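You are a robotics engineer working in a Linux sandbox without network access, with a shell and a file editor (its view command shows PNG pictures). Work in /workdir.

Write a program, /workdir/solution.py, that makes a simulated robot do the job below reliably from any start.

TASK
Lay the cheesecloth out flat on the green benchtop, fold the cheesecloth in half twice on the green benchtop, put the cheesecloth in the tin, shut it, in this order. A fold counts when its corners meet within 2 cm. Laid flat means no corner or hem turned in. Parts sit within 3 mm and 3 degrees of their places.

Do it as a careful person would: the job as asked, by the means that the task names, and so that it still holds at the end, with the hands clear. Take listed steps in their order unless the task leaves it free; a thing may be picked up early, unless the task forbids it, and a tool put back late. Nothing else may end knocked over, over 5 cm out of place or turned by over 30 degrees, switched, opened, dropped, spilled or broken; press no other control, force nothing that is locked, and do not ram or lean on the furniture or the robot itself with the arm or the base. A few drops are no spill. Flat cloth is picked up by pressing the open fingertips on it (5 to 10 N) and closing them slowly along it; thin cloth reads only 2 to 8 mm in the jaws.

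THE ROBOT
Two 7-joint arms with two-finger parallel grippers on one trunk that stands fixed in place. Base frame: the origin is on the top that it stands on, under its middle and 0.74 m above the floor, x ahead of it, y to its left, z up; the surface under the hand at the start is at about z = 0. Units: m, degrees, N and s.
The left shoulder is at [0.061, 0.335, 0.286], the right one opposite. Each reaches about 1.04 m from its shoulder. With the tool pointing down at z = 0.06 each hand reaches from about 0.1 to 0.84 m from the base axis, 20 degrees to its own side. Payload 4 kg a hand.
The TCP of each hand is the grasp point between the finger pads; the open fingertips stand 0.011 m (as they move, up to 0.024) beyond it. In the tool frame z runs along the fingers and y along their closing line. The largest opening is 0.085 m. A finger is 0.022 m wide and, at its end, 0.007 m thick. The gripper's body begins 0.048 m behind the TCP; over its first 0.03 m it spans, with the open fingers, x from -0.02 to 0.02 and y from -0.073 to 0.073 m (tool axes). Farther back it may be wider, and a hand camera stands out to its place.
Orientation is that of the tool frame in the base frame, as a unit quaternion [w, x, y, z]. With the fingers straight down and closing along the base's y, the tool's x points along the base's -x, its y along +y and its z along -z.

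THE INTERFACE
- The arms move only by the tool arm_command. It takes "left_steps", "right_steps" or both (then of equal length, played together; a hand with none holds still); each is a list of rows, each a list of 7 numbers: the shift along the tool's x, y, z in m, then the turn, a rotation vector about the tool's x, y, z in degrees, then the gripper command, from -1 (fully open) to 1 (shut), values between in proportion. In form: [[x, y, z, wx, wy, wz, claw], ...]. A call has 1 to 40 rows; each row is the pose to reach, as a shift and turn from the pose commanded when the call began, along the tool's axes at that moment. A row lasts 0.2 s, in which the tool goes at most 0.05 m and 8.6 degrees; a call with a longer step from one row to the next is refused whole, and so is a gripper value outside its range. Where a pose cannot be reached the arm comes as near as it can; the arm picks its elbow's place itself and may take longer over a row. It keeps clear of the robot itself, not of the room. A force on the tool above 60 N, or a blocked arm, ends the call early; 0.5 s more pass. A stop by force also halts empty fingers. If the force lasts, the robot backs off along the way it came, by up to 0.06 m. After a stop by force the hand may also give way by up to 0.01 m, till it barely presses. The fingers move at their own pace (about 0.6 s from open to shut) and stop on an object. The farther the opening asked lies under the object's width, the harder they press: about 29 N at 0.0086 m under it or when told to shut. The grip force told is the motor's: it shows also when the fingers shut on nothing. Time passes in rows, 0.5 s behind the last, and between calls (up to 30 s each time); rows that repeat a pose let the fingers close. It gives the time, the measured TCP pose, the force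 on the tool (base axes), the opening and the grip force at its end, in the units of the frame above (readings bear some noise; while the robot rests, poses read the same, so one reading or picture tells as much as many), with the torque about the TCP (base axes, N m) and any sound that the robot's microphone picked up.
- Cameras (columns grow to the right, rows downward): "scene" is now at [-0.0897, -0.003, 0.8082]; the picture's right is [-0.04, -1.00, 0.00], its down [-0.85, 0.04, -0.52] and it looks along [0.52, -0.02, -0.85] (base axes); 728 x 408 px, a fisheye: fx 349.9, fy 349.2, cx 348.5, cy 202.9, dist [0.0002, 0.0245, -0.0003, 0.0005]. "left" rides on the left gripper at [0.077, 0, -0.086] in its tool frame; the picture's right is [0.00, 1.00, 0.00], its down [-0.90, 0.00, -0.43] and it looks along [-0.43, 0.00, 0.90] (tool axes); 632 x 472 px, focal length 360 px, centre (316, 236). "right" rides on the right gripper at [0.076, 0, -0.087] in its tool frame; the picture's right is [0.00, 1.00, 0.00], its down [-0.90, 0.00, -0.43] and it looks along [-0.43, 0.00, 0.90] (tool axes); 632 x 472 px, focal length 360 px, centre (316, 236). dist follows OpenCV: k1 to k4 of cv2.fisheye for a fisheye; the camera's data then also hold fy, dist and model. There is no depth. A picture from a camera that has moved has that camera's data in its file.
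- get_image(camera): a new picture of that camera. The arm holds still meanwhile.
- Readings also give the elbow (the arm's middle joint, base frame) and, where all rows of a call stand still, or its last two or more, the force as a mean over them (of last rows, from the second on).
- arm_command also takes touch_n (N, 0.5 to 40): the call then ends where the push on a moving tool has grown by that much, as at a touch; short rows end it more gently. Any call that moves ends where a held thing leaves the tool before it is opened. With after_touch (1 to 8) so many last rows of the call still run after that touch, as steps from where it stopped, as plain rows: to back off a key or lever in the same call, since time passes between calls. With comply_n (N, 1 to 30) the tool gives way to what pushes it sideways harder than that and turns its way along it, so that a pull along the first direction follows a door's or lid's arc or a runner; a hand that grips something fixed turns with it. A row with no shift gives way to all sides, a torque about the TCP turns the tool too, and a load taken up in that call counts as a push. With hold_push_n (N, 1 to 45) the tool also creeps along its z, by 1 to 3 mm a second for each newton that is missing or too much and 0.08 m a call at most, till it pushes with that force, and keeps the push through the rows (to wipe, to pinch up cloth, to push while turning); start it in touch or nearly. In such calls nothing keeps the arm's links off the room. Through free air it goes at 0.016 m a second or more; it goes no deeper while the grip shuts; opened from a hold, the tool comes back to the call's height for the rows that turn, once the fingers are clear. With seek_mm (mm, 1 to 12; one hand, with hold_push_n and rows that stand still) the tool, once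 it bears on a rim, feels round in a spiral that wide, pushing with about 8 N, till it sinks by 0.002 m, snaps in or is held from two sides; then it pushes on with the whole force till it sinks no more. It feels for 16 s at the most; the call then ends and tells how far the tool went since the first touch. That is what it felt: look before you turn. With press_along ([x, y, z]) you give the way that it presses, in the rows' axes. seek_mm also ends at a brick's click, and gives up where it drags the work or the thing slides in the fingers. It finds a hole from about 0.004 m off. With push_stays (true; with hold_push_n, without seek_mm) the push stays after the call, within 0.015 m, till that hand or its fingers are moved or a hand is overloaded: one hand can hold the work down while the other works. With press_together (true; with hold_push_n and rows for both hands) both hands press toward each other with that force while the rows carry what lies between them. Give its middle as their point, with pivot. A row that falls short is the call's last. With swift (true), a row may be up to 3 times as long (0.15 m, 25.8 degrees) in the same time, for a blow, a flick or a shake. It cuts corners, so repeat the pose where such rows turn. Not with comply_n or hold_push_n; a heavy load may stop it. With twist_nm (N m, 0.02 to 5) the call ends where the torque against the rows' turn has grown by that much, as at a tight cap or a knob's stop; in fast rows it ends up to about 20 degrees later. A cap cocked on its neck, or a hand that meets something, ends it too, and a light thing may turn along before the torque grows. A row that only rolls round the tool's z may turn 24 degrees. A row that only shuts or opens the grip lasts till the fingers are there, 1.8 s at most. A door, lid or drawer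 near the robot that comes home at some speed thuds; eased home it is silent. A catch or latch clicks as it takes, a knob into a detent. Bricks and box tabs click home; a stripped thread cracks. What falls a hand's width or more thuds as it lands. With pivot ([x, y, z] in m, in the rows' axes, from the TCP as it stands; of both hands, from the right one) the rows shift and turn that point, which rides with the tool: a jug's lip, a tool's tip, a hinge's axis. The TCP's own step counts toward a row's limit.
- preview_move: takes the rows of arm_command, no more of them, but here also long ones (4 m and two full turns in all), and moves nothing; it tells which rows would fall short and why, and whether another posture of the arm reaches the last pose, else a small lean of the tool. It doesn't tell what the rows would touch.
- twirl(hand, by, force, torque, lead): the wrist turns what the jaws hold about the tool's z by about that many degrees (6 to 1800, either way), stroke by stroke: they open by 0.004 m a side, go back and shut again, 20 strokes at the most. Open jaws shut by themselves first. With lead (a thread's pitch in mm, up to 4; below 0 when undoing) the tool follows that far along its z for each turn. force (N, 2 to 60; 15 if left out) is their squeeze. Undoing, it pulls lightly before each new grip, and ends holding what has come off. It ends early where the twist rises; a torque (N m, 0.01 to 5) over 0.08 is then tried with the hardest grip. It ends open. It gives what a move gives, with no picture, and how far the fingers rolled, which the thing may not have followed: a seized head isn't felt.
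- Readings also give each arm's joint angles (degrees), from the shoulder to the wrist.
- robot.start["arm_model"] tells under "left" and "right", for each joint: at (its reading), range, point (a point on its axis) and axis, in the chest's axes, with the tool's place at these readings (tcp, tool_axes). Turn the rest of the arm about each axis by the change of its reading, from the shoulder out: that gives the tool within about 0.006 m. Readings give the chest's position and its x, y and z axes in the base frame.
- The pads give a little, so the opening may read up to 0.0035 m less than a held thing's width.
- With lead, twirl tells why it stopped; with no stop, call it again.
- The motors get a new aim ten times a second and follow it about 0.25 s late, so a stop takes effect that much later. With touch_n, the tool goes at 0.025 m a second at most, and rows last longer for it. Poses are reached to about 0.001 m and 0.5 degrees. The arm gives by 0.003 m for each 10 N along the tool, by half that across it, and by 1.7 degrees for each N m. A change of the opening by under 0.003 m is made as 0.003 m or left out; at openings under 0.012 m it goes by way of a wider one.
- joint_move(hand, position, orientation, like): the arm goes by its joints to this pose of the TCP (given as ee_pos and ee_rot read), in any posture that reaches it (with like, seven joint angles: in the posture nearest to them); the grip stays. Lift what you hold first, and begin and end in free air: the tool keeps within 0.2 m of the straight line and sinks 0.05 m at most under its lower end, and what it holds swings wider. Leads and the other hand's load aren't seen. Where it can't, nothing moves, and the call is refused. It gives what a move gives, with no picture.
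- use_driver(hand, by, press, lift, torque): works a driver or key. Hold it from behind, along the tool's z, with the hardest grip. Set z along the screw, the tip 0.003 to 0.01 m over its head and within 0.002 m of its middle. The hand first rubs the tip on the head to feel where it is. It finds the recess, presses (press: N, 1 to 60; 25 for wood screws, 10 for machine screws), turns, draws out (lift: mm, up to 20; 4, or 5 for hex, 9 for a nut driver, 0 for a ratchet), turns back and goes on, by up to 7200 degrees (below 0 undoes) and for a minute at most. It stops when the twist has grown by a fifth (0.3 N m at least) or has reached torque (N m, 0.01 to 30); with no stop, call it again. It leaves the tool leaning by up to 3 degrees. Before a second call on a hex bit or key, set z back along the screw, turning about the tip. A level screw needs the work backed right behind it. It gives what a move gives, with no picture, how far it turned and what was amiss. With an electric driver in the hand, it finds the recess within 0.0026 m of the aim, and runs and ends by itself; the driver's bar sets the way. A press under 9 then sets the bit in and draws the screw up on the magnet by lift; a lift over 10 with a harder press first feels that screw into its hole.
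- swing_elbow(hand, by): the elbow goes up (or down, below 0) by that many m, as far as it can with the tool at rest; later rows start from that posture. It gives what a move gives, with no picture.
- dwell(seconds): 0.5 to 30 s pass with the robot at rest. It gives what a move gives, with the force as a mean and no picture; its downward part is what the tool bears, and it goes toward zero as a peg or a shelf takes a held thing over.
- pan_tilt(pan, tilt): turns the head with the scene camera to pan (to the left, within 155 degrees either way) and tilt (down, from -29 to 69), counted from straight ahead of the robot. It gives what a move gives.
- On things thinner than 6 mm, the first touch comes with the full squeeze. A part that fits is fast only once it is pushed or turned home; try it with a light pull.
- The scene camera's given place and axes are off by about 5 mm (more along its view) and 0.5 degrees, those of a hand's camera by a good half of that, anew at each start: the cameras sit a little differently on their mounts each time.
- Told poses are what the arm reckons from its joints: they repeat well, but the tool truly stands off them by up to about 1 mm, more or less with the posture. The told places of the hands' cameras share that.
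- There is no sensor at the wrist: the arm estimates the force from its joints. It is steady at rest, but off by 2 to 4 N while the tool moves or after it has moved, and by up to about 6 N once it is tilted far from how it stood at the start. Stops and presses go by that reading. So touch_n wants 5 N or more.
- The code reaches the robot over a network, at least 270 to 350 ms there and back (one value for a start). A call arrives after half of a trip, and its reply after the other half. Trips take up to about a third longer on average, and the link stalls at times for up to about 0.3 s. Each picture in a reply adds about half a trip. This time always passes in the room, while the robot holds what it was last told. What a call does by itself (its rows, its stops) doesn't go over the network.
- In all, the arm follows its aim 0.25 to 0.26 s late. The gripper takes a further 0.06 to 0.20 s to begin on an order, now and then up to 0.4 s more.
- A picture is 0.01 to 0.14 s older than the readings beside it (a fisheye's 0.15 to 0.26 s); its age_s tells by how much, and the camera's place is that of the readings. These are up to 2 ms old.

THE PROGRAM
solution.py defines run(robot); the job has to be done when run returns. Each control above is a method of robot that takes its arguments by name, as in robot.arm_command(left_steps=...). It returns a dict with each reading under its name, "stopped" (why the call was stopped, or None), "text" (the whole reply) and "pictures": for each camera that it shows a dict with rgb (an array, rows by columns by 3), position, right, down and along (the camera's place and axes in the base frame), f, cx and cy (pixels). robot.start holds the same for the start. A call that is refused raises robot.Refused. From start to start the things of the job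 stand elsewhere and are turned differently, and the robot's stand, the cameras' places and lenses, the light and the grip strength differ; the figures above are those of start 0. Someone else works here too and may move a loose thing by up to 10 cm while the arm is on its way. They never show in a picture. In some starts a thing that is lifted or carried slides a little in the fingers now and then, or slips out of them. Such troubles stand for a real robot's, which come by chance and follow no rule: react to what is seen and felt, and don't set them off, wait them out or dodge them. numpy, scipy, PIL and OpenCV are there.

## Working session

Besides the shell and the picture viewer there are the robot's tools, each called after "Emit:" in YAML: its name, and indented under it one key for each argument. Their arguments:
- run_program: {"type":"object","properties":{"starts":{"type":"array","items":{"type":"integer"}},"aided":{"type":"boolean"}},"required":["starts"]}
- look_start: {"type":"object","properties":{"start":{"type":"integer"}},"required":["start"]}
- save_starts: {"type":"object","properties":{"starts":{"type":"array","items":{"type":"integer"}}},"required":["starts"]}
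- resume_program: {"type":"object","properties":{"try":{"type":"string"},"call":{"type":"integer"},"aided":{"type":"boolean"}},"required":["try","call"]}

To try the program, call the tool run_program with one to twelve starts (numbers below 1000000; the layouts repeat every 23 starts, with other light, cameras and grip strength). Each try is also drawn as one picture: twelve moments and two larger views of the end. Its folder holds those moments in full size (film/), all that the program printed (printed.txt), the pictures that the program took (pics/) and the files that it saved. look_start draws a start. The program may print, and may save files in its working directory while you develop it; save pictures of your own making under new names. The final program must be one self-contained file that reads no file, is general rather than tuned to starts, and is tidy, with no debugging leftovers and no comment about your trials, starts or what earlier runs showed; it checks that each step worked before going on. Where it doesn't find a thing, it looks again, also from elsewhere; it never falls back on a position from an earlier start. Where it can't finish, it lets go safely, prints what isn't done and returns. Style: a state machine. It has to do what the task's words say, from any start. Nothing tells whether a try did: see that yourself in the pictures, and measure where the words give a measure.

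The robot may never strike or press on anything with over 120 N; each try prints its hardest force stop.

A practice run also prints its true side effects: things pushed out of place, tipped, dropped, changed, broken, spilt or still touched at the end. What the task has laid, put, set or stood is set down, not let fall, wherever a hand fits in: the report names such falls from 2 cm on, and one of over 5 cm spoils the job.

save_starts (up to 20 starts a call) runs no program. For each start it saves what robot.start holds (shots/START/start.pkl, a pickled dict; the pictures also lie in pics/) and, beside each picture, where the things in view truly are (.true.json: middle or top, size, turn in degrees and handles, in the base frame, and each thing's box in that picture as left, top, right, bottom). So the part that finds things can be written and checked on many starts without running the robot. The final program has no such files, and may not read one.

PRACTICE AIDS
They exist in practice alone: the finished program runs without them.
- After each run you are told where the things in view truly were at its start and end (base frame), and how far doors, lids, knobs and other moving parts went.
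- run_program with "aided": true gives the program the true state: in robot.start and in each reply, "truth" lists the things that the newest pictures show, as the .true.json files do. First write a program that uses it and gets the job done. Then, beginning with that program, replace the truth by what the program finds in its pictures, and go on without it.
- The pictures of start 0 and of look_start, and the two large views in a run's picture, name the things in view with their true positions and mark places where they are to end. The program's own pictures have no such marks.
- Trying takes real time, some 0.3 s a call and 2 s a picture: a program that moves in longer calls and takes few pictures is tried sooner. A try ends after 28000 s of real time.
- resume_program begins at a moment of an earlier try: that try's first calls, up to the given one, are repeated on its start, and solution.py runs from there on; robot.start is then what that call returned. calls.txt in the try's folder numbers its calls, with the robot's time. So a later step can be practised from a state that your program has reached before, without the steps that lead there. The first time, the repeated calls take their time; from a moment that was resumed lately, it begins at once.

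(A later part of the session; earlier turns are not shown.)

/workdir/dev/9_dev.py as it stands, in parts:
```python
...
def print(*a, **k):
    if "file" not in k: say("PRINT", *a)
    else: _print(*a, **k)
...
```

```bash
cd /workdir; python3 dev/kk.py 096; python3 dev/kk.py 088; python3 dev/g2.py 096,088; grep -c "passed its limit" runs/096*/log.txt runs/088*/log.txt | tr '\n' ' '
```

```text
322: sv s F1 D1K22/16 D26K49/49 i s <spread: empty> s <spread: empty> s2 F1 D29K22/16 D0K19/19 i D0K11/2 D0K19/19 F2[2.8] D0K7/1 F2[4.4] s <spread: empty> s <spread: empty> s <spread: empty> s <spread: empty> s5 F1 D7K19/10 D0K6/4 F2[3.2] D2K16/7 F2[6.8] D37K48/33 U s2 <enough> t=1066.4 real=2358
324: sv <make_room: the fingers met something at the knob> sv s3 F1 D1K16/16 D0K9/2 F2[6.4] D7K18/18 pat(18/18,18/18) pat(18/18,18/18) ST[4.8] dK56/53 uK46/46 OUT s4 F1 D0K6/4 D0K15/11 F2[6.8] D21K19/18 U s2 i i s i i s F1 D0K12/5 D0K10/9 <enough> t=1062.8 real=2306
325: sv s2 <spread: slip> s <spread: the left hand fell short of its pose> s <spread: empty> s2 F1 D10K12/10 <check_strip: the left arm found no way to its pose> D10K12/10 <check_strip: the left arm found no way to its pose> D9K12/10 D0K3/2 i D10K12/10 <check_strip: the left arm found no way to its pose> D10K12/10 <check_strip: the left arm found no way to its pose> D10K12/10 <check_strip: the left arm found no way to its pose> D9K12/10 <check_strip: the left arm found no way to its pose> D10K12/10 <check_strip: the left arm found no way to its pose> D10K12/10 D0K3/2 F2[4.1] D0K7/2 F2[4.1] s3 i s2 <spread: slip> s i i s <enough> t=1152.7 real=2405
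326: sv s5 i s i F1 D0K2/1 D0K5/5 F2[6.9] D4K10/7 pat(11/6,10/7) pat(8/8,9/7) ST[4.8] dK18/10 uK9/5 bl bl shut FIN <> t=617.0 real=1321
327: sv <make_room: the knob is not between the fingers> sv s4 i F1 D0K3/3 D0K7/7 F2[3.2] D0K10/10 F2[3.2] s3 F1 D0K3/3 D10K13/13 i D0K3/3 D10K12/12 F2[8.4] D32K16/14 U s2 i i s3 F1 D0K15/5 D18K32/31 i D1K15/5 D15K27/21 i D0K15/5 D15K27/21 s <enough> t=1114.1 real=2383
328: sv s3 F1 D6K10/6 D1K4/4 F2[3.9] D0K4/4 F2[8.1] U s5 i i s2 i i s F1 D0K2/2 D0K11/7 F2[2.9] D0K1/1 F2[4.4] s3 <enough> t=1029.1 real=2438
329: sv s8 <spread: empty> s <spread: slip> s11 <enough> t=904.8 real=2302
330: sv <make_room: the knob is not between the fingers> sv s2 F1 s <spread: empty> s <spread: empty> s2 <spread: empty> s2 F1 D1K4/0 D0K7/7 F2[5.9] D9K17/13 > D9K17/13 pat(16/14,16/13) pat(14/14,17/14) ST[3.8] dK44/28 uK31/25 bl shut FIN <> t=692.4 real=1456
332: sv s2 F1 D16K18/17 D0K10/10 i D12K16/13 D0K10/10 F2[6.7] D12K20/14 > D11K19/15 pat(15/14,18/14) pat(14/14,17/15) ST[16.5] <stow: slip> D6K22/19 pat(17/16,18/16) pat(15/14,17/15) ST[4.1] dK26/10 uK24/24 OUT s2 <spread: slip> s <spread: slip> s4 <spread: slip> s4 <enough> t=1024.9 real=2388
333: sv s2 F1 D0K3/2 D0K13/13 F2[6.3] D15K22/16 pat(20/15,22/16) pat(13/13,20/15) ST[4.0] dK41/8 uK28/5 bl bl shut <shut: the knob is not between the fingers> bl shut FIN <> t=401.6 real=769
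335: sv s2 F1 D18K24/16 D0K14/14 i D2K13/5 D0K13/13 > D4K14/6 D0K13/13 F2[6.1] D2K15/13 pat(15/14,16/14) pat(15/15,16/15) ST[8.3] dK54/50 uK86/85 OUT s5 <spread: empty> s5 F1 D0K23/17 D6K10/10 F2[3.2] D0K34/32 F2[2.9] s <spread: empty> s <spread: empty> <enough> t=1046.6 real=2396
336: sv s2 F1 D9K10/10 D0K1/1 i D9K11/11 D0K2/1 F2[3.1] D6K10/10 > D9K11/11 F2[2.7] s3 F1 D0K5/2 D4K4/4 F2[2.3] D6K3/0 F2[4.3] s3 F1 D2K4/4 D0K5/2 F2[3.5] D4K9/9 F2[2.7] s3 i F1 <enough> t=1001.2 real=2368
23: sv s F1 F2[4.4] ST[4.4] <enough> t=265.8 real=704
24: sv s F1 F2[8.1] s2 F1 F2[3.1] s2 <enough> t=434.9 real=1294
27: sv <make_room: the knob is not between the fingers> sv s3 F1 F2[3.6] i F2[4.4] <inspect: the left hand fell short of its pose> s2 <enough> t=469.0 real=1211
29: sv s2 F1 F2[3.1] s2 i i s2 <enough> t=505.1 real=1226
34: sv s2 F1 F2[3.4] s F1 F2[4.2] s2 <enough> t=420.9 real=1158
36: sv s2 F1 F2[3.2] i F2[4.4] <TINMOVED [0.346, -0.271, 0.023] [0.35, -0.3, 0.023]> <enough> t=285.0 real=735
37: sv s2 i s i F1 F2[6.5] <inspect: the right hand fell short of its pose> ST[3.9] <enough> t=371.7 real=993
39: sv s2 F1 F2[4.9] <inspect: the right hand fell short of its pose> ST[4.2] <enough> t=291.2 real=802
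43: sv s4 i F1 F2[4.1] s2 <spread: empty> s <spread: empty> <enough> t=454.0 real=1234
44: sv <make_room: the knob is not between the fingers> sv s2 F1 F2[34.3] F2[12.0] s4 <enough> t=480.7 real=1187
45: sv s2 F1 F2[3.3] i F2[4.8] <TINMOVED [0.399, 0.313, 0.023] [0.4, 0.319, 0.023]> <enough> t=268.8 real=755
295: sv s3 i F1 F2[4.6] <inspect: the right hand fell short of its pose> <enough> t=357.5 real=944
96_start322 no release ['2.8']
96_start322 no release ['4.4']
96_start322 no release ['3.2']
096_322      6.8        pre(  2 -4) base( 43  8) held ( -98  -6 36) (-109 -27 21) | end (  -1  -6  1) (   1   6 10) (   3   3 10) ( -29 -13 43) K51/37
096_324      6.4        pre( -1 -1) base( -1 -1) held ( -42   3 39) ( -52  -9 41) | end (   0  -8  1) (   0   8  1) (   7   8  2) (  -1   7  8) K18/18
096_324      6.8        pre( -3-10) base( -6  0) held ( -47   0 40) ( -62 -32 30) | end (  -2   1  1) (   2  -1  6) (   5   9  7) (  -4  -5 14) K19/18
96_start325 no release ['4.1']
96_start325 no release ['4.1']
096_326      6.9        pre(  3 -4) base(  1  0) held ( -60  -2 18) ( -62  -5 12) | end (   0   0  7) (   0   0  8) (  -1   7 12) (  -4   2 15) K9/7
96_start327 no release ['3.2']
96_start327 no release ['3.2']
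096_327      8.4        pre(  1 11) base( -4  0) held ( -58 -16 23) ( -69 -11  9) | end (   0   0  1) (   0   0  4) (  14  -4  8) (   9   6 12) K16/14
96_start328 no release ['3.9']
096_328      8.1        pre(  3 -4) base( 42  3) held ( -72  -5 38) (-182   5  3) | end (  -3   1  1) (   3  -1  6) (  -8 -11 18) (-141   6  2) K145/145
96_start328 no release ['2.9']
96_start328 no release ['4.4']
096_330      5.9        pre(  3 -6) base(  0  0) held ( -65 -14 45) ( -64 -19 39) | end (   0   0  1) (   0   0  6) (   4  12 11) (   0   4 18) K17/13
096_332      6.7        pre(  3 -9) base( -4  1) held ( -51 -14 59) ( -55 -31 51) | end (  -3   5  1) (   3  -5  9) (   4   9 15) (   1  -3 18) K19/14
096_333      6.3        pre(  3-13) base( -5 -1) held ( -45   0 27) ( -51 -16 15) | end (  -1   0  1) (   1   0  3) (  10   5 11) (   4  -9 20) K22/16
96_start335 no release []
096_335      6.1        pre(  1  5) base( -5  0) held ( -59 -11 37) ( -67 -13 14) | end (   1  -6  1) (  -1   6  1) (   4   6  2) (  -1   6 10) K15/13
96_start335 no release ['3.2']
96_start335 no release ['2.9']
96_start336 no release ['3.1']
96_start336 no release []
96_start336 no release ['2.7']
96_start336 no release ['2.3']
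96_start336 no release ['4.3']
96_start336 no release ['3.5']
96_start336 no release ['2.7']
088_23       4.4        pre(  6  1) base( -9  0) held ( -74  -6 16) ( -87 -16  8) | end (  -2  -2  1) (   2   2  3) (  16   8  2) ( -72   3 12) K89/89
088_start24 no release ['8.1']
088_start24 no release ['3.1']
088_start27 no release ['3.6']
088_27       4.4        pre( -3  1) base(  7  2) held (-102 -21  9) (-102 -29  7) | end (   0  -1  2) (   0   1  3) (  20   4  1) (  13  -1 13) K21/21
088_start29 no release ['3.1']
088_start34 no release ['3.4']
088_start34 no release ['4.2']
088_start36 no release ['3.2']
088_36       4.4        pre(  2 -4) base( 54  2) held (-127   0 28) (-134  -6 20) | end (   6   7  1) (  -6  -7 10) (  -2  16 13) ( -19  11 26) K36/26
088_37       6.5        pre(  0  2) base( -9  0) held ( -64  -8 22) ( -86 -34 29) | end (   1   0  1) (  -1   0  4) (  11  -7  7) (  -5  -5  6) K17/17
088_39       4.9        pre(  0 -3) base( -7 -1) held ( -92 -11 16) ( -94 -24  8) | end (  -1   2  1) (   1  -2  2) (  10   9 11) ( -25   0 40) K47/37
088_start43 no release ['4.1']
088_start44 no release ['34.3']
088_start44 no release ['12.0']
088_start45 no release ['3.3']
088_45       4.8        pre(  7 -4) base( 56 -1) held (-146  -5 31) (-158 -36 16) | end (  -4   2  1) (   4  -2  1) ( -44  15 24) ( -72   0 25) K81/78
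088_295      4.6        pre( -2 -1) base( 17  4) held ( -80  -9 31) ( -76 -12 27) | end (   2   1  2) (  -2  -1 12) (  12  -2 10) ( -26 -13 33) K46/40
runs/096_start322/log.txt:0 runs/096_start324/log.txt:0 runs/096_start325/log.txt:0 runs/096_start326/log.txt:0 runs/096_start327/log.txt:0 runs/096_start328/log.txt:1 runs/096_start329/log.txt:0 runs/096_start330/log.txt:0 runs/096_start332/log.txt:1 runs/096_start333/log.txt:0 runs/096_start335/log.txt:0 runs/096_start336/log.txt:0 runs/088_start23/log.txt:0 runs/088_start24/log.txt:0 runs/088_start27/log.txt:0 runs/088_start29/log.txt:0 runs/088_start295/log.txt:0 runs/088_start34/log.txt:0 runs/088_start36/log.txt:0 runs/088_start37/log.txt:0 runs/088_start39/log.txt:0 runs/088_start43/log.txt:0 runs/088_start44/log.txt:1 runs/088_start45/log.txt:0 
```

```bash
cd /workdir; grep -n -B8 "NOTE pat" runs/096_start333/log.txt | cut -c1-200 | head -40; grep -n -m1 -B14 "found no way" runs/096_start325/log.txt | cut -c1-330; cat /tmp/lay.py; cat /tmp/ed.py; grep -h "NOTE\|PLAN\|PINCH" runs/098*/log.txt | cut -c1-200; grep -h "^    #" runs/098*/log.txt | tail -32 | cut -c1-170
```

```text
138-    #92 t=258.0 rows=8   ('l', [0.196, -0.133, 0.153], [0.0, 2.0, -2.0], 0.0848, [91, 27, 18]) ('r', [0.404, -0.491, 0.244], [-0.0, -2.0, 0.0], 0.0853, [-24, 14, 1])
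139-    #93 t=259.3 rows=2   ('l', [0.196, -0.133, 0.11], [2.0, 3.0, -1.0], 0.0848, [90, 31, 17]) ('r', [0.405, -0.49, 0.244], [0.0, -2.0, -0.0], 0.0853, [-24, 14, 1])
140-    #94 get_image {'camera': 'left'}
141-  GAP 94 D15 K22/16
142-    #95 t=262.3 rows=4   ('l', [0.269, -0.137, 0.154], [-0.0, 1.0, -2.0], 0.0141, [73, 35, 12]) ('r', [0.405, -0.491, 0.244], [0.0, -2.0, -0.0], 0.0853, [-24, 14, 1])
143-    #96 t=263.6 rows=2   ('l', [0.269, -0.136, 0.088], [0.0, 2.0, -2.0], 0.0141, [72, 41, 11]) ('r', [0.404, -0.491, 0.244], [1.0, -1.0, -0.0], 0.0853, [-24, 14, 1])
144-    #97 t=265.7 rows=6   ('l', [0.268, -0.137, 0.03], [1.0, 1.0, -1.0], 0.0141, [73, 46, 11])
145-    #98 t=267.1 rows=3   ('l', [0.27, -0.137, 0.054], [1.0, 1.0, -2.0], 0.0141, [72, 44, 11])
146:  NOTE pat K22/16 K20/15 K22/16
147-    #99 t=269.2 rows=6   ('l', [0.253, -0.153, 0.03], [2.0, 3.0, 1.0], 0.0145, [74, 47, 10])
148-    #100 t=270.7 rows=3   ('l', [0.253, -0.153, 0.054], [3.0, 2.0, -1.0], 0.0141, [75, 45, 11])
149:  NOTE pat K22/16 K13/13 K20/15
208-  RELEASED {"own_corners": [[0.083, 0.027, 0.001], [0.324, 0.274, 0.006], [0.323, 0.276, 0.008], [0.088, 0.018, 0.008]], "lies_open": 0.5, "top_z": 0.016}
209-STATE inspect t=409.5 real=932
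210-    #150 t=414.6 rows=20   ('l', [0.23, 0.127, 0.399], [-1.0, 2.0, 0.0], 0.0851, [33, -16, -13]) ('r', [0.404, -0.49, 0.247], [0.0, -0.0, -0.0], 0.0851, [-21, 13, 5])
211-    #151 get_image {'camera': 'left'}
212-  SHAPE area 0.0651 whole True sides [0.1815, 0.368, 0.1769, 0.3565] blunt [0.006, 0.001, 0.003, 0.001] wavy 0.0047 creases 387 corners [[0.077, 0.022], [0.207, -0.104], [0.459, 0.164], [0.324, 0.279]]
213-  TRUE {"own_corners": [[0.083, 0.027, 0.001], [0.324, 0.274, 0.006], [0.323, 0.276, 0.008], [0.088, 0.018, 0.008]], "lies_open": 0.5, "top_z": 0.016}
214-STATE check_strip t=414.6 real=940
215-    #152 t=418.1 rows=8   ('l', [0.08, 0.08, 0.154], [1.0, 2.0, 3.0], 0.0851, [50, 0, -34]) ('r', [0.404, -0.491, 0.243], [0.0, -1.0, 0.0], 0.0851, [-20, 14, 6])
216-    #153 joint_move {'hand': 'left', 'position': [0.08, 0.079, 0.153], 'orientation': [0.074, 0.73, -0.675, 0.08], 'like': [85.34, -0.327, 0.0, 143.666, 0.0, 24.161, 0.183]}
217-    #154 joint_move {'hand': 'left', 'position': [0.08, 0.079, 0.153], 'orientation': [0.074, 0.73, -0.675, 0.08], 'like': [85.34, -0.327, 0.0, 143.666, 0.0, 24.161, 0.183]}
218-    #155 t=424.9 rows=2   ('l', [0.08, 0.079, 0.13], [1.0, 2.0, -0.0], 0.0851, [33, 9, -56]) ('r', [0.404, -0.49, 0.244], [-0.0, -1.0, 0.0], 0.0851, [-21, 14, 5]) left hand out of reach, approached as far as the arm can: row 2 (row 2: joint 4 at its end (1 is at the shoulder); short by 0.021 m and 0.0 degrees)
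219-    #156 get_image {'camera': 'left'}
220-  GAP 156 D10 K12/10
221-    #157 t=432.6 rows=25   ('l', [0.08, 0.079, 0.154], [-1.0, 2.0, 2.0], 0.0851, [12, 4, -74]) ('r', [0.273, 0.266, 0.152], [0.0, -1.0, -0.0], 0.0851, [76, 49, 0])
222:    REFUSED joint_move left it found no way there; nothing moved
import glob,re,json,numpy as np,cv2,math
exec(open('/workdir/src/1_base.py').read())
ims=[]
for k in range(23):
    T=json.load(open('shots/%d/pics/000_scene.true.json'%k))['things']
    logs=[f for f in sorted(glob.glob('runs/0[7-9]*/log.txt')) if int(f.split('start')[1].split('/')[0])%23==k and 'PLACE' in open(f).read()]
    im=np.full((260,340,3),255,np.uint8); px=lambda p:np.int32(np.column_stack([170-np.atleast_2d(p)[:,1]*200,200-np.atleast_2d(p)[:,0]*200]))
    if logs:
        l=[x for x in open(logs[-1]) if 'PLACE' in x][-1]; array=np.array
        b=np.array(eval(re.search(r"bench (\[\[.*?\]\])",l).group(1))); cv2.fillPoly(im,[px(b)],(190,230,190))
        c,y=re.search(r"centre=(array\(.*?\)), yaw=([-\d.]+)",l).groups(); cv2.polylines(im,[px(square(eval(c),float(y),.35))],True,(0,0,0))
        lid=eval(re.search(r"lid (Box\(.*?slope=.*?\)\))",l).group(1)); cv2.fillPoly(im,[px(lid.outline())],(255,150,100))
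    t=[a for a in T if a['name']=='tin'][0]; cv2.fillPoly(im,[px(square(np.array(t['centre'][:2]),t['yaw'],TIN))],(130,130,130))
    for h in HANDS: cv2.circle(im,tuple(map(int,px(SHOULDER[h][:2])[0])),9,(0,0,255),-1)
    cv2.circle(im,(170,200),9,(0,0,255),-1); cv2.putText(im,str(k),(3,14),0,.5,(0,0,0)); ims.append(im)
ims.append(ims[0]*0); cv2.imwrite('/tmp/m.png',np.vstack([np.hstack(ims[i:i+4]) for i in range(0,24,4)]))
def sub(p, old, new):
    s=open(p).read(); assert s.count(old)==1,(p,old,s.count(old)); open(p,'w').write(s.replace(old,new))
def cut(p, a, b, new=''):
    s=open(p).read(); i=s.index(a); j=s.index(b,i); open(p,'w').write(s[:i]+new+s[j:])
B,S,P,J=('/workdir/src/'+f for f in ('1_base.py','2_see.py','3_plan.py','4_job.py'))
  PINCH [('left', [0.311, 0.152], -88, -178, [-0.0, 2.0], 0.0, False)]
  NOTE folded 15 K20/16 (-4 1 1) (0 -8 19) (4 7 10) (-1 0 3)
  PLAN 0.012744484712177836 left 6.372242356088918
  NOTE before 15 K20/16 (-4 1 1) (0 -8 19) (4 7 10) (-1 0 3)
  PINCH [('left', [0.326, -0.02], -90, -180, [0.0, 6.0], 0.0, False)]
  NOTE pinched 22 K21/18 (-2 1 1) (-2 -9 19) (5 7 10) (0 1 3)
  NOTE rim 23 K22/20 (-2 1 1) (-3 -10 19) (5 7 9) (0 0 3)
  NOTE over 25 K15/11 (-1 0 1) (-2 -4 14) (3 5 4) (1 0 2)
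  NOTE in 27 K23/16 (0 0 5) (-8 -4 26) (5 4 14) (2 0 7)
  NOTE released 28 K21/15 (0 0 5) (-7 -4 25) (5 4 14) (1 0 7)
  NOTE end 30 K21/15 (0 0 5) (-7 -4 25) (5 4 14) (1 0 7)
    #1 t=249.3 rows=14   ('l', [0.284, -0.02, 0.326], [1.0, 2.0, -3.0], 0.0853, [60, 9, 0]) ('r', [0.236, -0.151, 0.154], [-1.0, -0.0, 0.0], 0.0853, [98, 14, 58]) left ha
    #2 joint_move {'hand': 'left', 'position': [0.268, 0.006, 0.399], 'orientation': [-0.002, 0.994, 0.022, 0.109], 'like': [66.655, 5.725, 0.0, 84.978, 0.0, 84.895, -69.
    #3 joint_move {'hand': 'right', 'position': [0.404, -0.491, 0.244], 'orientation': [0.0, 0.996, -0.087, 0.0], 'like': [-25.0, 13.731, 0.0, 103.15, 0.0, 63.12, 15.0]}
    #4 get_image {'camera': 'left'}
    #5 t=264.1 rows=8   ('l', [0.311, 0.175, 0.154], [2.0, 1.0, 0.0], 0.0447, [46, 11, 20]) ('r', [0.405, -0.49, 0.244], [-0.0, -2.0, -1.0], 0.0853, [-22, 14, 3])
    #6 t=265.3 rows=2   ('l', [0.31, 0.174, 0.089], [0.0, 1.0, -1.0], 0.0447, [42, 21, 15]) ('r', [0.404, -0.491, 0.244], [2.0, -1.0, 0.0], 0.0853, [-23, 13, 3])
    #7 t=268.7 rows=2 {'touch_n': 14}  ('l', [0.31, 0.174, 0.025], [1.0, 3.0, 1.0], 0.0447, [33, 32, 5])
    #8 t=270.5 rows=5 {'hold_push_n': 22}  ('l', [0.31, 0.174, 0.022], [-1.0, 5.0, 22.0], 0.046, [33, 33, 5])
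    #9 t=273.2 rows=9 {'hold_push_n': 22}  ('l', [0.312, 0.158, 0.025], [2.0, 12.0, 19.0], 0.0063, [22, 33, -7])
    #10 t=274.6 rows=3   ('l', [0.311, 0.151, 0.039], [1.0, 2.0, -1.0], 0.0061, [44, 31, 12])
    #11 get_image {'camera': 'left'}
    #12 t=280.1 rows=21   ('l', [0.316, -0.14, 0.034], [1.0, 4.0, -2.0], 0.0061, [72, 49, 19])
    #13 t=283.2 rows=9   ('l', [0.318, -0.178, 0.064], [2.0, 0.0, -3.0], 0.03, [74, 50, 20])
    #14 t=287.2 rows=16   ('l', [0.323, -0.027, 0.319], [1.0, 3.0, -2.0], 0.0853, [49, 12, 2]) ('r', [0.404, -0.491, 0.243], [-1.0, 1.0, 1.0], 0.0853, [-22, 14, 3])
    #15 get_image {'camera': 'left'}
    #16 t=291.4 rows=13   ('l', [0.325, 0.001, 0.154], [3.0, 1.0, -0.0], 0.0357, [62, 24, 18]) ('r', [0.404, -0.49, 0.244], [-1.0, 0.0, -1.0], 0.0853, [-22, 14, 3])
    #17 t=292.6 rows=2   ('l', [0.326, 0.0, 0.089], [2.0, 2.0, -4.0], 0.0357, [59, 30, 15]) ('r', [0.405, -0.491, 0.244], [-0.0, 0.0, -2.0], 0.0853, [-23, 14, 3])
    #18 t=295.9 rows=2 {'touch_n': 14}  ('l', [0.325, 0.001, 0.03], [3.0, 0.0, -2.0], 0.0357, [56, 38, 11])
    #19 t=297.6 rows=4 {'hold_push_n': 10}  ('l', [0.325, -0.0, 0.025], [0.0, 3.0, 11.0], 0.0359, [56, 39, 11])
    #20 t=299.4 rows=5 {'hold_push_n': 10}  ('l', [0.327, -0.019, 0.027], [2.0, 4.0, 10.0], 0.008, [57, 39, 11])
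    #21 t=300.7 rows=1   ('l', [0.325, -0.018, 0.042], [2.0, 2.0, -2.0], 0.0048, [59, 37, 13])
    #22 get_image {'camera': 'left'}
    #23 t=306.1 rows=20   ('l', [0.408, 0.257, 0.094], [0.0, 0.0, -1.0], 0.004, [26, 26, 20])
    #24 t=308.7 rows=9   ('l', [0.396, 0.365, 0.054], [1.0, 1.0, -1.0], 0.004, [6, 30, 16])
    #25 get_image {'camera': 'scene'}
    #26 t=312.5 rows=12   ('l', [0.382, 0.496, 0.037], [-1.0, 1.0, 1.0], 0.004, [-19, 34, 12])
    #27 get_image {'camera': 'scene'}
    #28 t=315.5 rows=7   ('l', [0.38, 0.507, 0.094], [0.0, 2.0, -2.0], 0.03, [-17, 27, 16])
    #29 t=318.7 rows=8   ('l', [0.333, 0.418, 0.369], [1.0, 2.0, -3.0], 0.0853, [-6, -13, 12]) ('r', [0.404, -0.491, 0.244], [0.0, -1.0, -2.0], 0.0853, [-23, 14, 3])
    #30 get_image {'camera': 'left'}
```

```bash
cd /workdir; cat > dev/p2.py <<'EOF'
import glob,re,json,sys,numpy as np
def tr(l): return np.array(json.loads(l[l.index('{"own'):])['own_corners'])
rows=[]
for run in sys.argv[1].split(','):
  for d in sorted(glob.glob('/workdir/runs/%s_start*'%run), key=lambda s:int(s.split('start')[-1])):
    L=open(d+'/log.txt').read().split('\n'); last=None; n=0
    for i,l in enumerate(L):
        if l.startswith('  TRUE') and 'own' in l: last=tr(l)
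        if l.startswith('STATE fold_once'): n=0
        if l.startswith('STATE fold_again'):
            seg=L[i+1:]; seg=seg[:next((k for k,x in enumerate(seg) if x.startswith('STATE')),len(seg))]
            p=[x for x in seg if x.startswith('  PINCH')]; op=[x.split()[1] for x in seg if x.startswith('  OPENING')]
            if not p or not op: continue
            n+=1; h,anchor,inw,yaw,lean,cost,_=eval(p[0][8:])[0]; u=np.array([np.cos(np.radians(inw)),np.sin(np.radians(inw))]); v=np.array([-u[1],u[0]])
            c=last[np.argsort(np.linalg.norm(last[:,:2]-anchor,axis=1))[:2]]; c=c[np.argsort(c[:,2])]
            hp=[x for x in seg if "hold_push_n': 22" in x][:2]; st=[eval(x[x.index("('"):x.rindex(')')+1]) for x in hp]
            print('%-8s'%d.split('/')[-1].replace('start',''),n,h[0],'%5s'%op[0],'in%5d yaw-in%5d'%(inw,(yaw-inw+180)%360-180),'lean%4d'%(np.array(lean)@v),'bite',[int(1000*(anchor-q[:2])@u) for q in c],'z',[int(1000*q[2]) for q in c],'at',anchor,'zs',[s[1][2] for s in st],'F',[(int(np.array(s[2][:2])@u),int(s[2][2])) for s in st],'slip',[(int(1000*(np.array(s[1][:2])-anchor)@u)) for s in st])
EOF
python3 dev/p2.py 088,096 | sort -k4,4n
```

```text
096_336  1 l   2.3 in   92 yaw-in  -90 lean   0 bite [33, 31] z [1, 6] at [0.327, -0.216] zs [0.022, 0.025] F [(4, 22), (-4, 22)] slip [-26, -10]
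096_336  2 l   2.7 in  -90 yaw-in  -90 lean   0 bite [28, 28] z [6, 8] at [0.345, 0.058] zs [0.022, 0.025] F [(-2, 22), (-5, 21)] slip [-23, -3]
096_336  2 l   2.7 in  -92 yaw-in  -90 lean   0 bite [35, 33] z [1, 6] at [0.325, 0.066] zs [0.022, 0.024] F [(-2, 23), (-3, 20)] slip [-23, -3]
096_322  1 l   2.8 in   91 yaw-in  -90 lean   0 bite [29, 27] z [1, 12] at [0.315, -0.244] zs [0.022, 0.025] F [(2, 22), (-4, 22)] slip [-25, -10]
096_328  1 l   2.9 in   77 yaw-in   90 lean   0 bite [33, 32] z [1, 1] at [0.243, -0.222] zs [0.02, 0.023] F [(5, 22), (-3, 21)] slip [-25, -10]
096_335  2 r   2.9 in  -84 yaw-in  -90 lean   0 bite [26, 36] z [9, 10] at [0.286, 0.229] zs [0.023, 0.025] F [(3, 22), (-6, 22)] slip [-25, -10]
088_24   1 l   3.1 in  -88 yaw-in  -90 lean   0 bite [57, 53] z [2, 4] at [0.303, 0.065] zs [0.017, 0.025] F [(-3, 20), (-10, 20)] slip [-34, -6]
088_29   1 l   3.1 in   92 yaw-in  -90 lean   0 bite [39, 44] z [2, 7] at [0.32, -0.227] zs [0.02, 0.026] F [(4, 21), (-7, 21)] slip [-31, -11]
096_336  1 l   3.1 in   89 yaw-in   90 lean   0 bite [33, 35] z [1, 2] at [0.313, -0.217] zs [0.022, 0.025] F [(3, 22), (-5, 22)] slip [-23, -9]
088_36   1 l   3.2 in   88 yaw-in   90 lean   0 bite [59, 47] z [1, 10] at [0.314, -0.039] zs [0.016, 0.025] F [(5, 23), (-8, 22)] slip [-35, -12]
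096_322  1 l   3.2 in   91 yaw-in  -90 lean   0 bite [23, 29] z [1, 17] at [0.328, -0.25] zs [0.022, 0.025] F [(3, 22), (-5, 22)] slip [-24, -10]
096_327  1 l   3.2 in  -88 yaw-in   90 lean   0 bite [32, 31] z [1, 1] at [0.285, 0.068] zs [0.022, 0.025] F [(-3, 22), (-5, 21)] slip [-23, -3]
096_327  2 l   3.2 in   90 yaw-in  -90 lean   0 bite [35, 33] z [10, 10] at [0.295, -0.212] zs [0.022, 0.025] F [(3, 22), (-5, 22)] slip [-24, -11]
096_335  1 r   3.2 in   95 yaw-in   90 lean   0 bite [17, 30] z [1, 17] at [0.31, -0.049] zs [0.023, 0.025] F [(-1, 21), (-5, 21)] slip [-23, -2]
088_45   1 l   3.3 in  -91 yaw-in  -90 lean   0 bite [36, 42] z [1, 2] at [0.322, 0.072] zs [0.02, 0.025] F [(-1, 22), (-7, 20)] slip [-30, -7]
088_34   1 l   3.4 in  -93 yaw-in  -90 lean   0 bite [53, 55] z [1, 1] at [0.304, 0.161] zs [0.016, 0.025] F [(-2, 20), (-4, 18)] slip [-35, -4]
096_336  1 l   3.5 in   87 yaw-in   90 lean   0 bite [35, 35] z [5, 6] at [0.312, -0.208] zs [0.022, 0.025] F [(4, 22), (-4, 23)] slip [-25, -10]
088_27   1 l   3.6 in  -90 yaw-in  -90 lean   0 bite [42, 41] z [5, 7] at [0.313, 0.116] zs [0.019, 0.025] F [(-2, 22), (-2, 18)] slip [-28, -2]
096_328  1 l   3.9 in   72 yaw-in   90 lean   0 bite [30, 32] z [1, 9] at [0.217, -0.212] zs [0.02, 0.023] F [(4, 22), (-4, 22)] slip [-24, -10]
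088_43   1 l   4.1 in  -87 yaw-in   90 lean   0 bite [43, 44] z [1, 6] at [0.301, 0.071] zs [0.018, 0.024] F [(-3, 23), (-6, 18)] slip [-29, -3]
096_325  1 l   4.1 in   46 yaw-in   90 lean   0 bite [26, 29] z [1, 8] at [0.162, -0.012] zs [0.022, 0.025] F [(1, 22), (-4, 20)] slip [-23, -7]
096_325  2 l   4.1 in -131 yaw-in  -90 lean   0 bite [33, 34] z [6, 8] at [0.355, 0.19] zs [0.022, 0.025] F [(-3, 21), (-7, 19)] slip [-23, -6]
088_34   1 l   4.2 in  -90 yaw-in  -90 lean   0 bite [41, 42] z [1, 3] at [0.345, 0.166] zs [0.019, 0.025] F [(-4, 22), (-6, 17)] slip [-30, -5]
096_336  2 l   4.3 in  -87 yaw-in   90 lean   0 bite [35, 31] z [1, 3] at [0.32, 0.057] zs [0.022, 0.025] F [(-1, 22), (-7, 21)] slip [-22, -6]
088_23   1 l   4.4 in   88 yaw-in  -90 lean   0 bite [59, 53] z [1, 12] at [0.308, -0.211] zs [0.016, 0.025] F [(3, 20), (-3, 23)] slip [-37, -10]
088_27   2 l   4.4 in   91 yaw-in   90 lean   0 bite [56, 59] z [1, 7] at [0.316, -0.128] zs [0.016, 0.025] F [(0, 20), (-6, 24)] slip [-37, -11]
088_36   2 l   4.4 in -100 yaw-in  -90 lean   0 bite [42, 39] z [1, 2] at [0.32, 0.17] zs [0.02, 0.025] F [(-1, 22), (-5, 19)] slip [-29, -4]
096_322  2 l   4.4 in  -88 yaw-in   90 lean   0 bite [32, 32] z [1, 3] at [0.314, 0.033] zs [0.022, 0.025] F [(-3, 23), (-9, 21)] slip [-21, -6]
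096_328  2 l   4.4 in -102 yaw-in  -90 lean   0 bite [35, 34] z [1, 10] at [0.308, 0.045] zs [0.021, 0.023] F [(-3, 22), (-8, 20)] slip [-23, -5]
088_295  1 l   4.6 in  -90 yaw-in  -90 lean   0 bite [42, 43] z [7, 9] at [0.293, 0.128] zs [0.02, 0.026] F [(-3, 21), (-6, 18)] slip [-28, -4]
088_45   2 l   4.8 in   91 yaw-in   90 lean   0 bite [58, 51] z [1, 5] at [0.325, -0.148] zs [0.015, 0.025] F [(2, 21), (-10, 23)] slip [-37, -15]
088_39   1 l   4.9 in  -92 yaw-in  -90 lean   0 bite [51, 52] z [1, 4] at [0.308, 0.072] zs [0.016, 0.024] F [(-1, 22), (-7, 18)] slip [-36, -5]
096_330  1 l   5.9 in -138 yaw-in  -90 lean   0 bite [32, 29] z [1, 1] at [0.363, 0.234] zs [0.022, 0.025] F [(-2, 22), (-8, 21)] slip [-23, -8]
096_335  1 l   6.1 in   88 yaw-in   90 lean   0 bite [29, 28] z [1, 14] at [0.305, -0.061] zs [0.023, 0.025] F [(4, 23), (-7, 20)] slip [-25, -10]
096_333  1 l   6.3 in  -88 yaw-in  -90 lean   0 bite [34, 30] z [1, 2] at [0.311, 0.152] zs [0.022, 0.025] F [(-3, 22), (-12, 19)] slip [-23, -6]
096_324  1 r   6.4 in  -91 yaw-in  -90 lean   0 bite [30, 32] z [1, 10] at [0.229, 0.163] zs [0.022, 0.025] F [(1, 22), (-8, 21)] slip [-24, -11]
088_37   1 l   6.5 in  -90 yaw-in  -90 lean   0 bite [58, 58] z [10, 11] at [0.29, 0.093] zs [0.016, 0.025] F [(-4, 22), (-10, 20)] slip [-35, -5]
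096_332  1 l   6.7 in -142 yaw-in  -90 lean   0 bite [34, 30] z [1, 1] at [0.373, 0.213] zs [0.022, 0.025] F [(0, 22), (-10, 20)] slip [-22, -9]
096_322  2 l   6.8 in  -88 yaw-in   90 lean   0 bite [36, 33] z [1, 4] at [0.326, 0.031] zs [0.022, 0.025] F [(-2, 23), (-7, 20)] slip [-23, -6]
096_324  1 r   6.8 in  -88 yaw-in  -90 lean   0 bite [25, 28] z [5, 16] at [0.234, 0.141] zs [0.022, 0.025] F [(1, 22), (-7, 21)] slip [-24, -10]
096_326  1 l   6.9 in  -93 yaw-in  -90 lean   0 bite [30, 27] z [1, 1] at [0.285, 0.118] zs [0.022, 0.025] F [(-4, 23), (-10, 20)] slip [-23, -6]
088_24   1 l   8.1 in  -90 yaw-in  -90 lean   0 bite [38, 37] z [1, 1] at [0.312, 0.054] zs [0.02, 0.025] F [(-4, 22), (-13, 21)] slip [-29, -5]
096_328  2 l   8.1 in -105 yaw-in  -90 lean   0 bite [38, 35] z [9, 10] at [0.299, 0.047] zs [0.021, 0.023] F [(-1, 21), (-12, 21)] slip [-22, -7]
096_327  1 l   8.4 in  -88 yaw-in   90 lean   0 bite [34, 33] z [2, 5] at [0.267, 0.097] zs [0.023, 0.025] F [(-1, 22), (-10, 18)] slip [-21, -6]
088_44   2 l  12.0 in   86 yaw-in   90 lean   0 bite [49, 47] z [1, 5] at [0.301, -0.165] zs [0.018, 0.024] F [(4, 21), (-8, 20)] slip [-30, -12]
088_44   1 l  34.3 in  -94 yaw-in  -90 lean   0 bite [54, 56] z [1, 5] at [0.315, 0.054] zs [0.015, 0.023] F [(-5, 23), (0, 5)] slip [-37, -34]
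```

```bash
cd /workdir; ls runs/096_start336 | head -30 | tr '\n' ' '; sed -n 60,75p runs/096_start336/calls.txt | cut -c1-260; ls runs/096_start336/pics | head -8; cat runs/096_start336/pics/$(ls runs/096_start336/pics | grep json | head -1) | head -c 600
```

```text
c01.pkl c02.pkl c03.pkl c04.pkl c05.pkl c06.pkl c07.pkl c08.pkl c09.pkl c10.pkl c11.pkl c12.pkl c13.pkl c14.pkl c15.pkl c16.pkl c17.pkl c18.pkl c19.pkl c20.pkl c21.pkl c22.pkl c23.pkl c24.pkl calls.txt film film.png k070.pkl k074.pkl k085.pkl 60 170.1 s arm_command
61 171.7 s arm_command
62 173.6 s arm_command
63 175.1 s arm_command
64 181.2 s arm_command
65 183.1 s arm_command
66 187.4 s arm_command
67 187.8 s get_image
68 190.8 s arm_command
69 192.1 s arm_command
70 192.4 s get_image
71 196.9 s arm_command
72 200.6 s joint_move
73 201.8 s arm_command
74 202.2 s get_image
75 208.0 s arm_command
000_left.json
000_left.png
000_right.json
000_right.png
000_scene.json
000_scene.png
008_scene.json
008_scene.png
{"position": [0.3426, 0.4472, 0.4019], "right": [-0.0018, 1.0, 0.0026], "down": [0.9027, 0.0005, 0.4305], "along": [0.4305, 0.0031, -0.9027], "f": 359.8, "cx": 316.0, "cy": 236.0, "age_s": 0.049}
```

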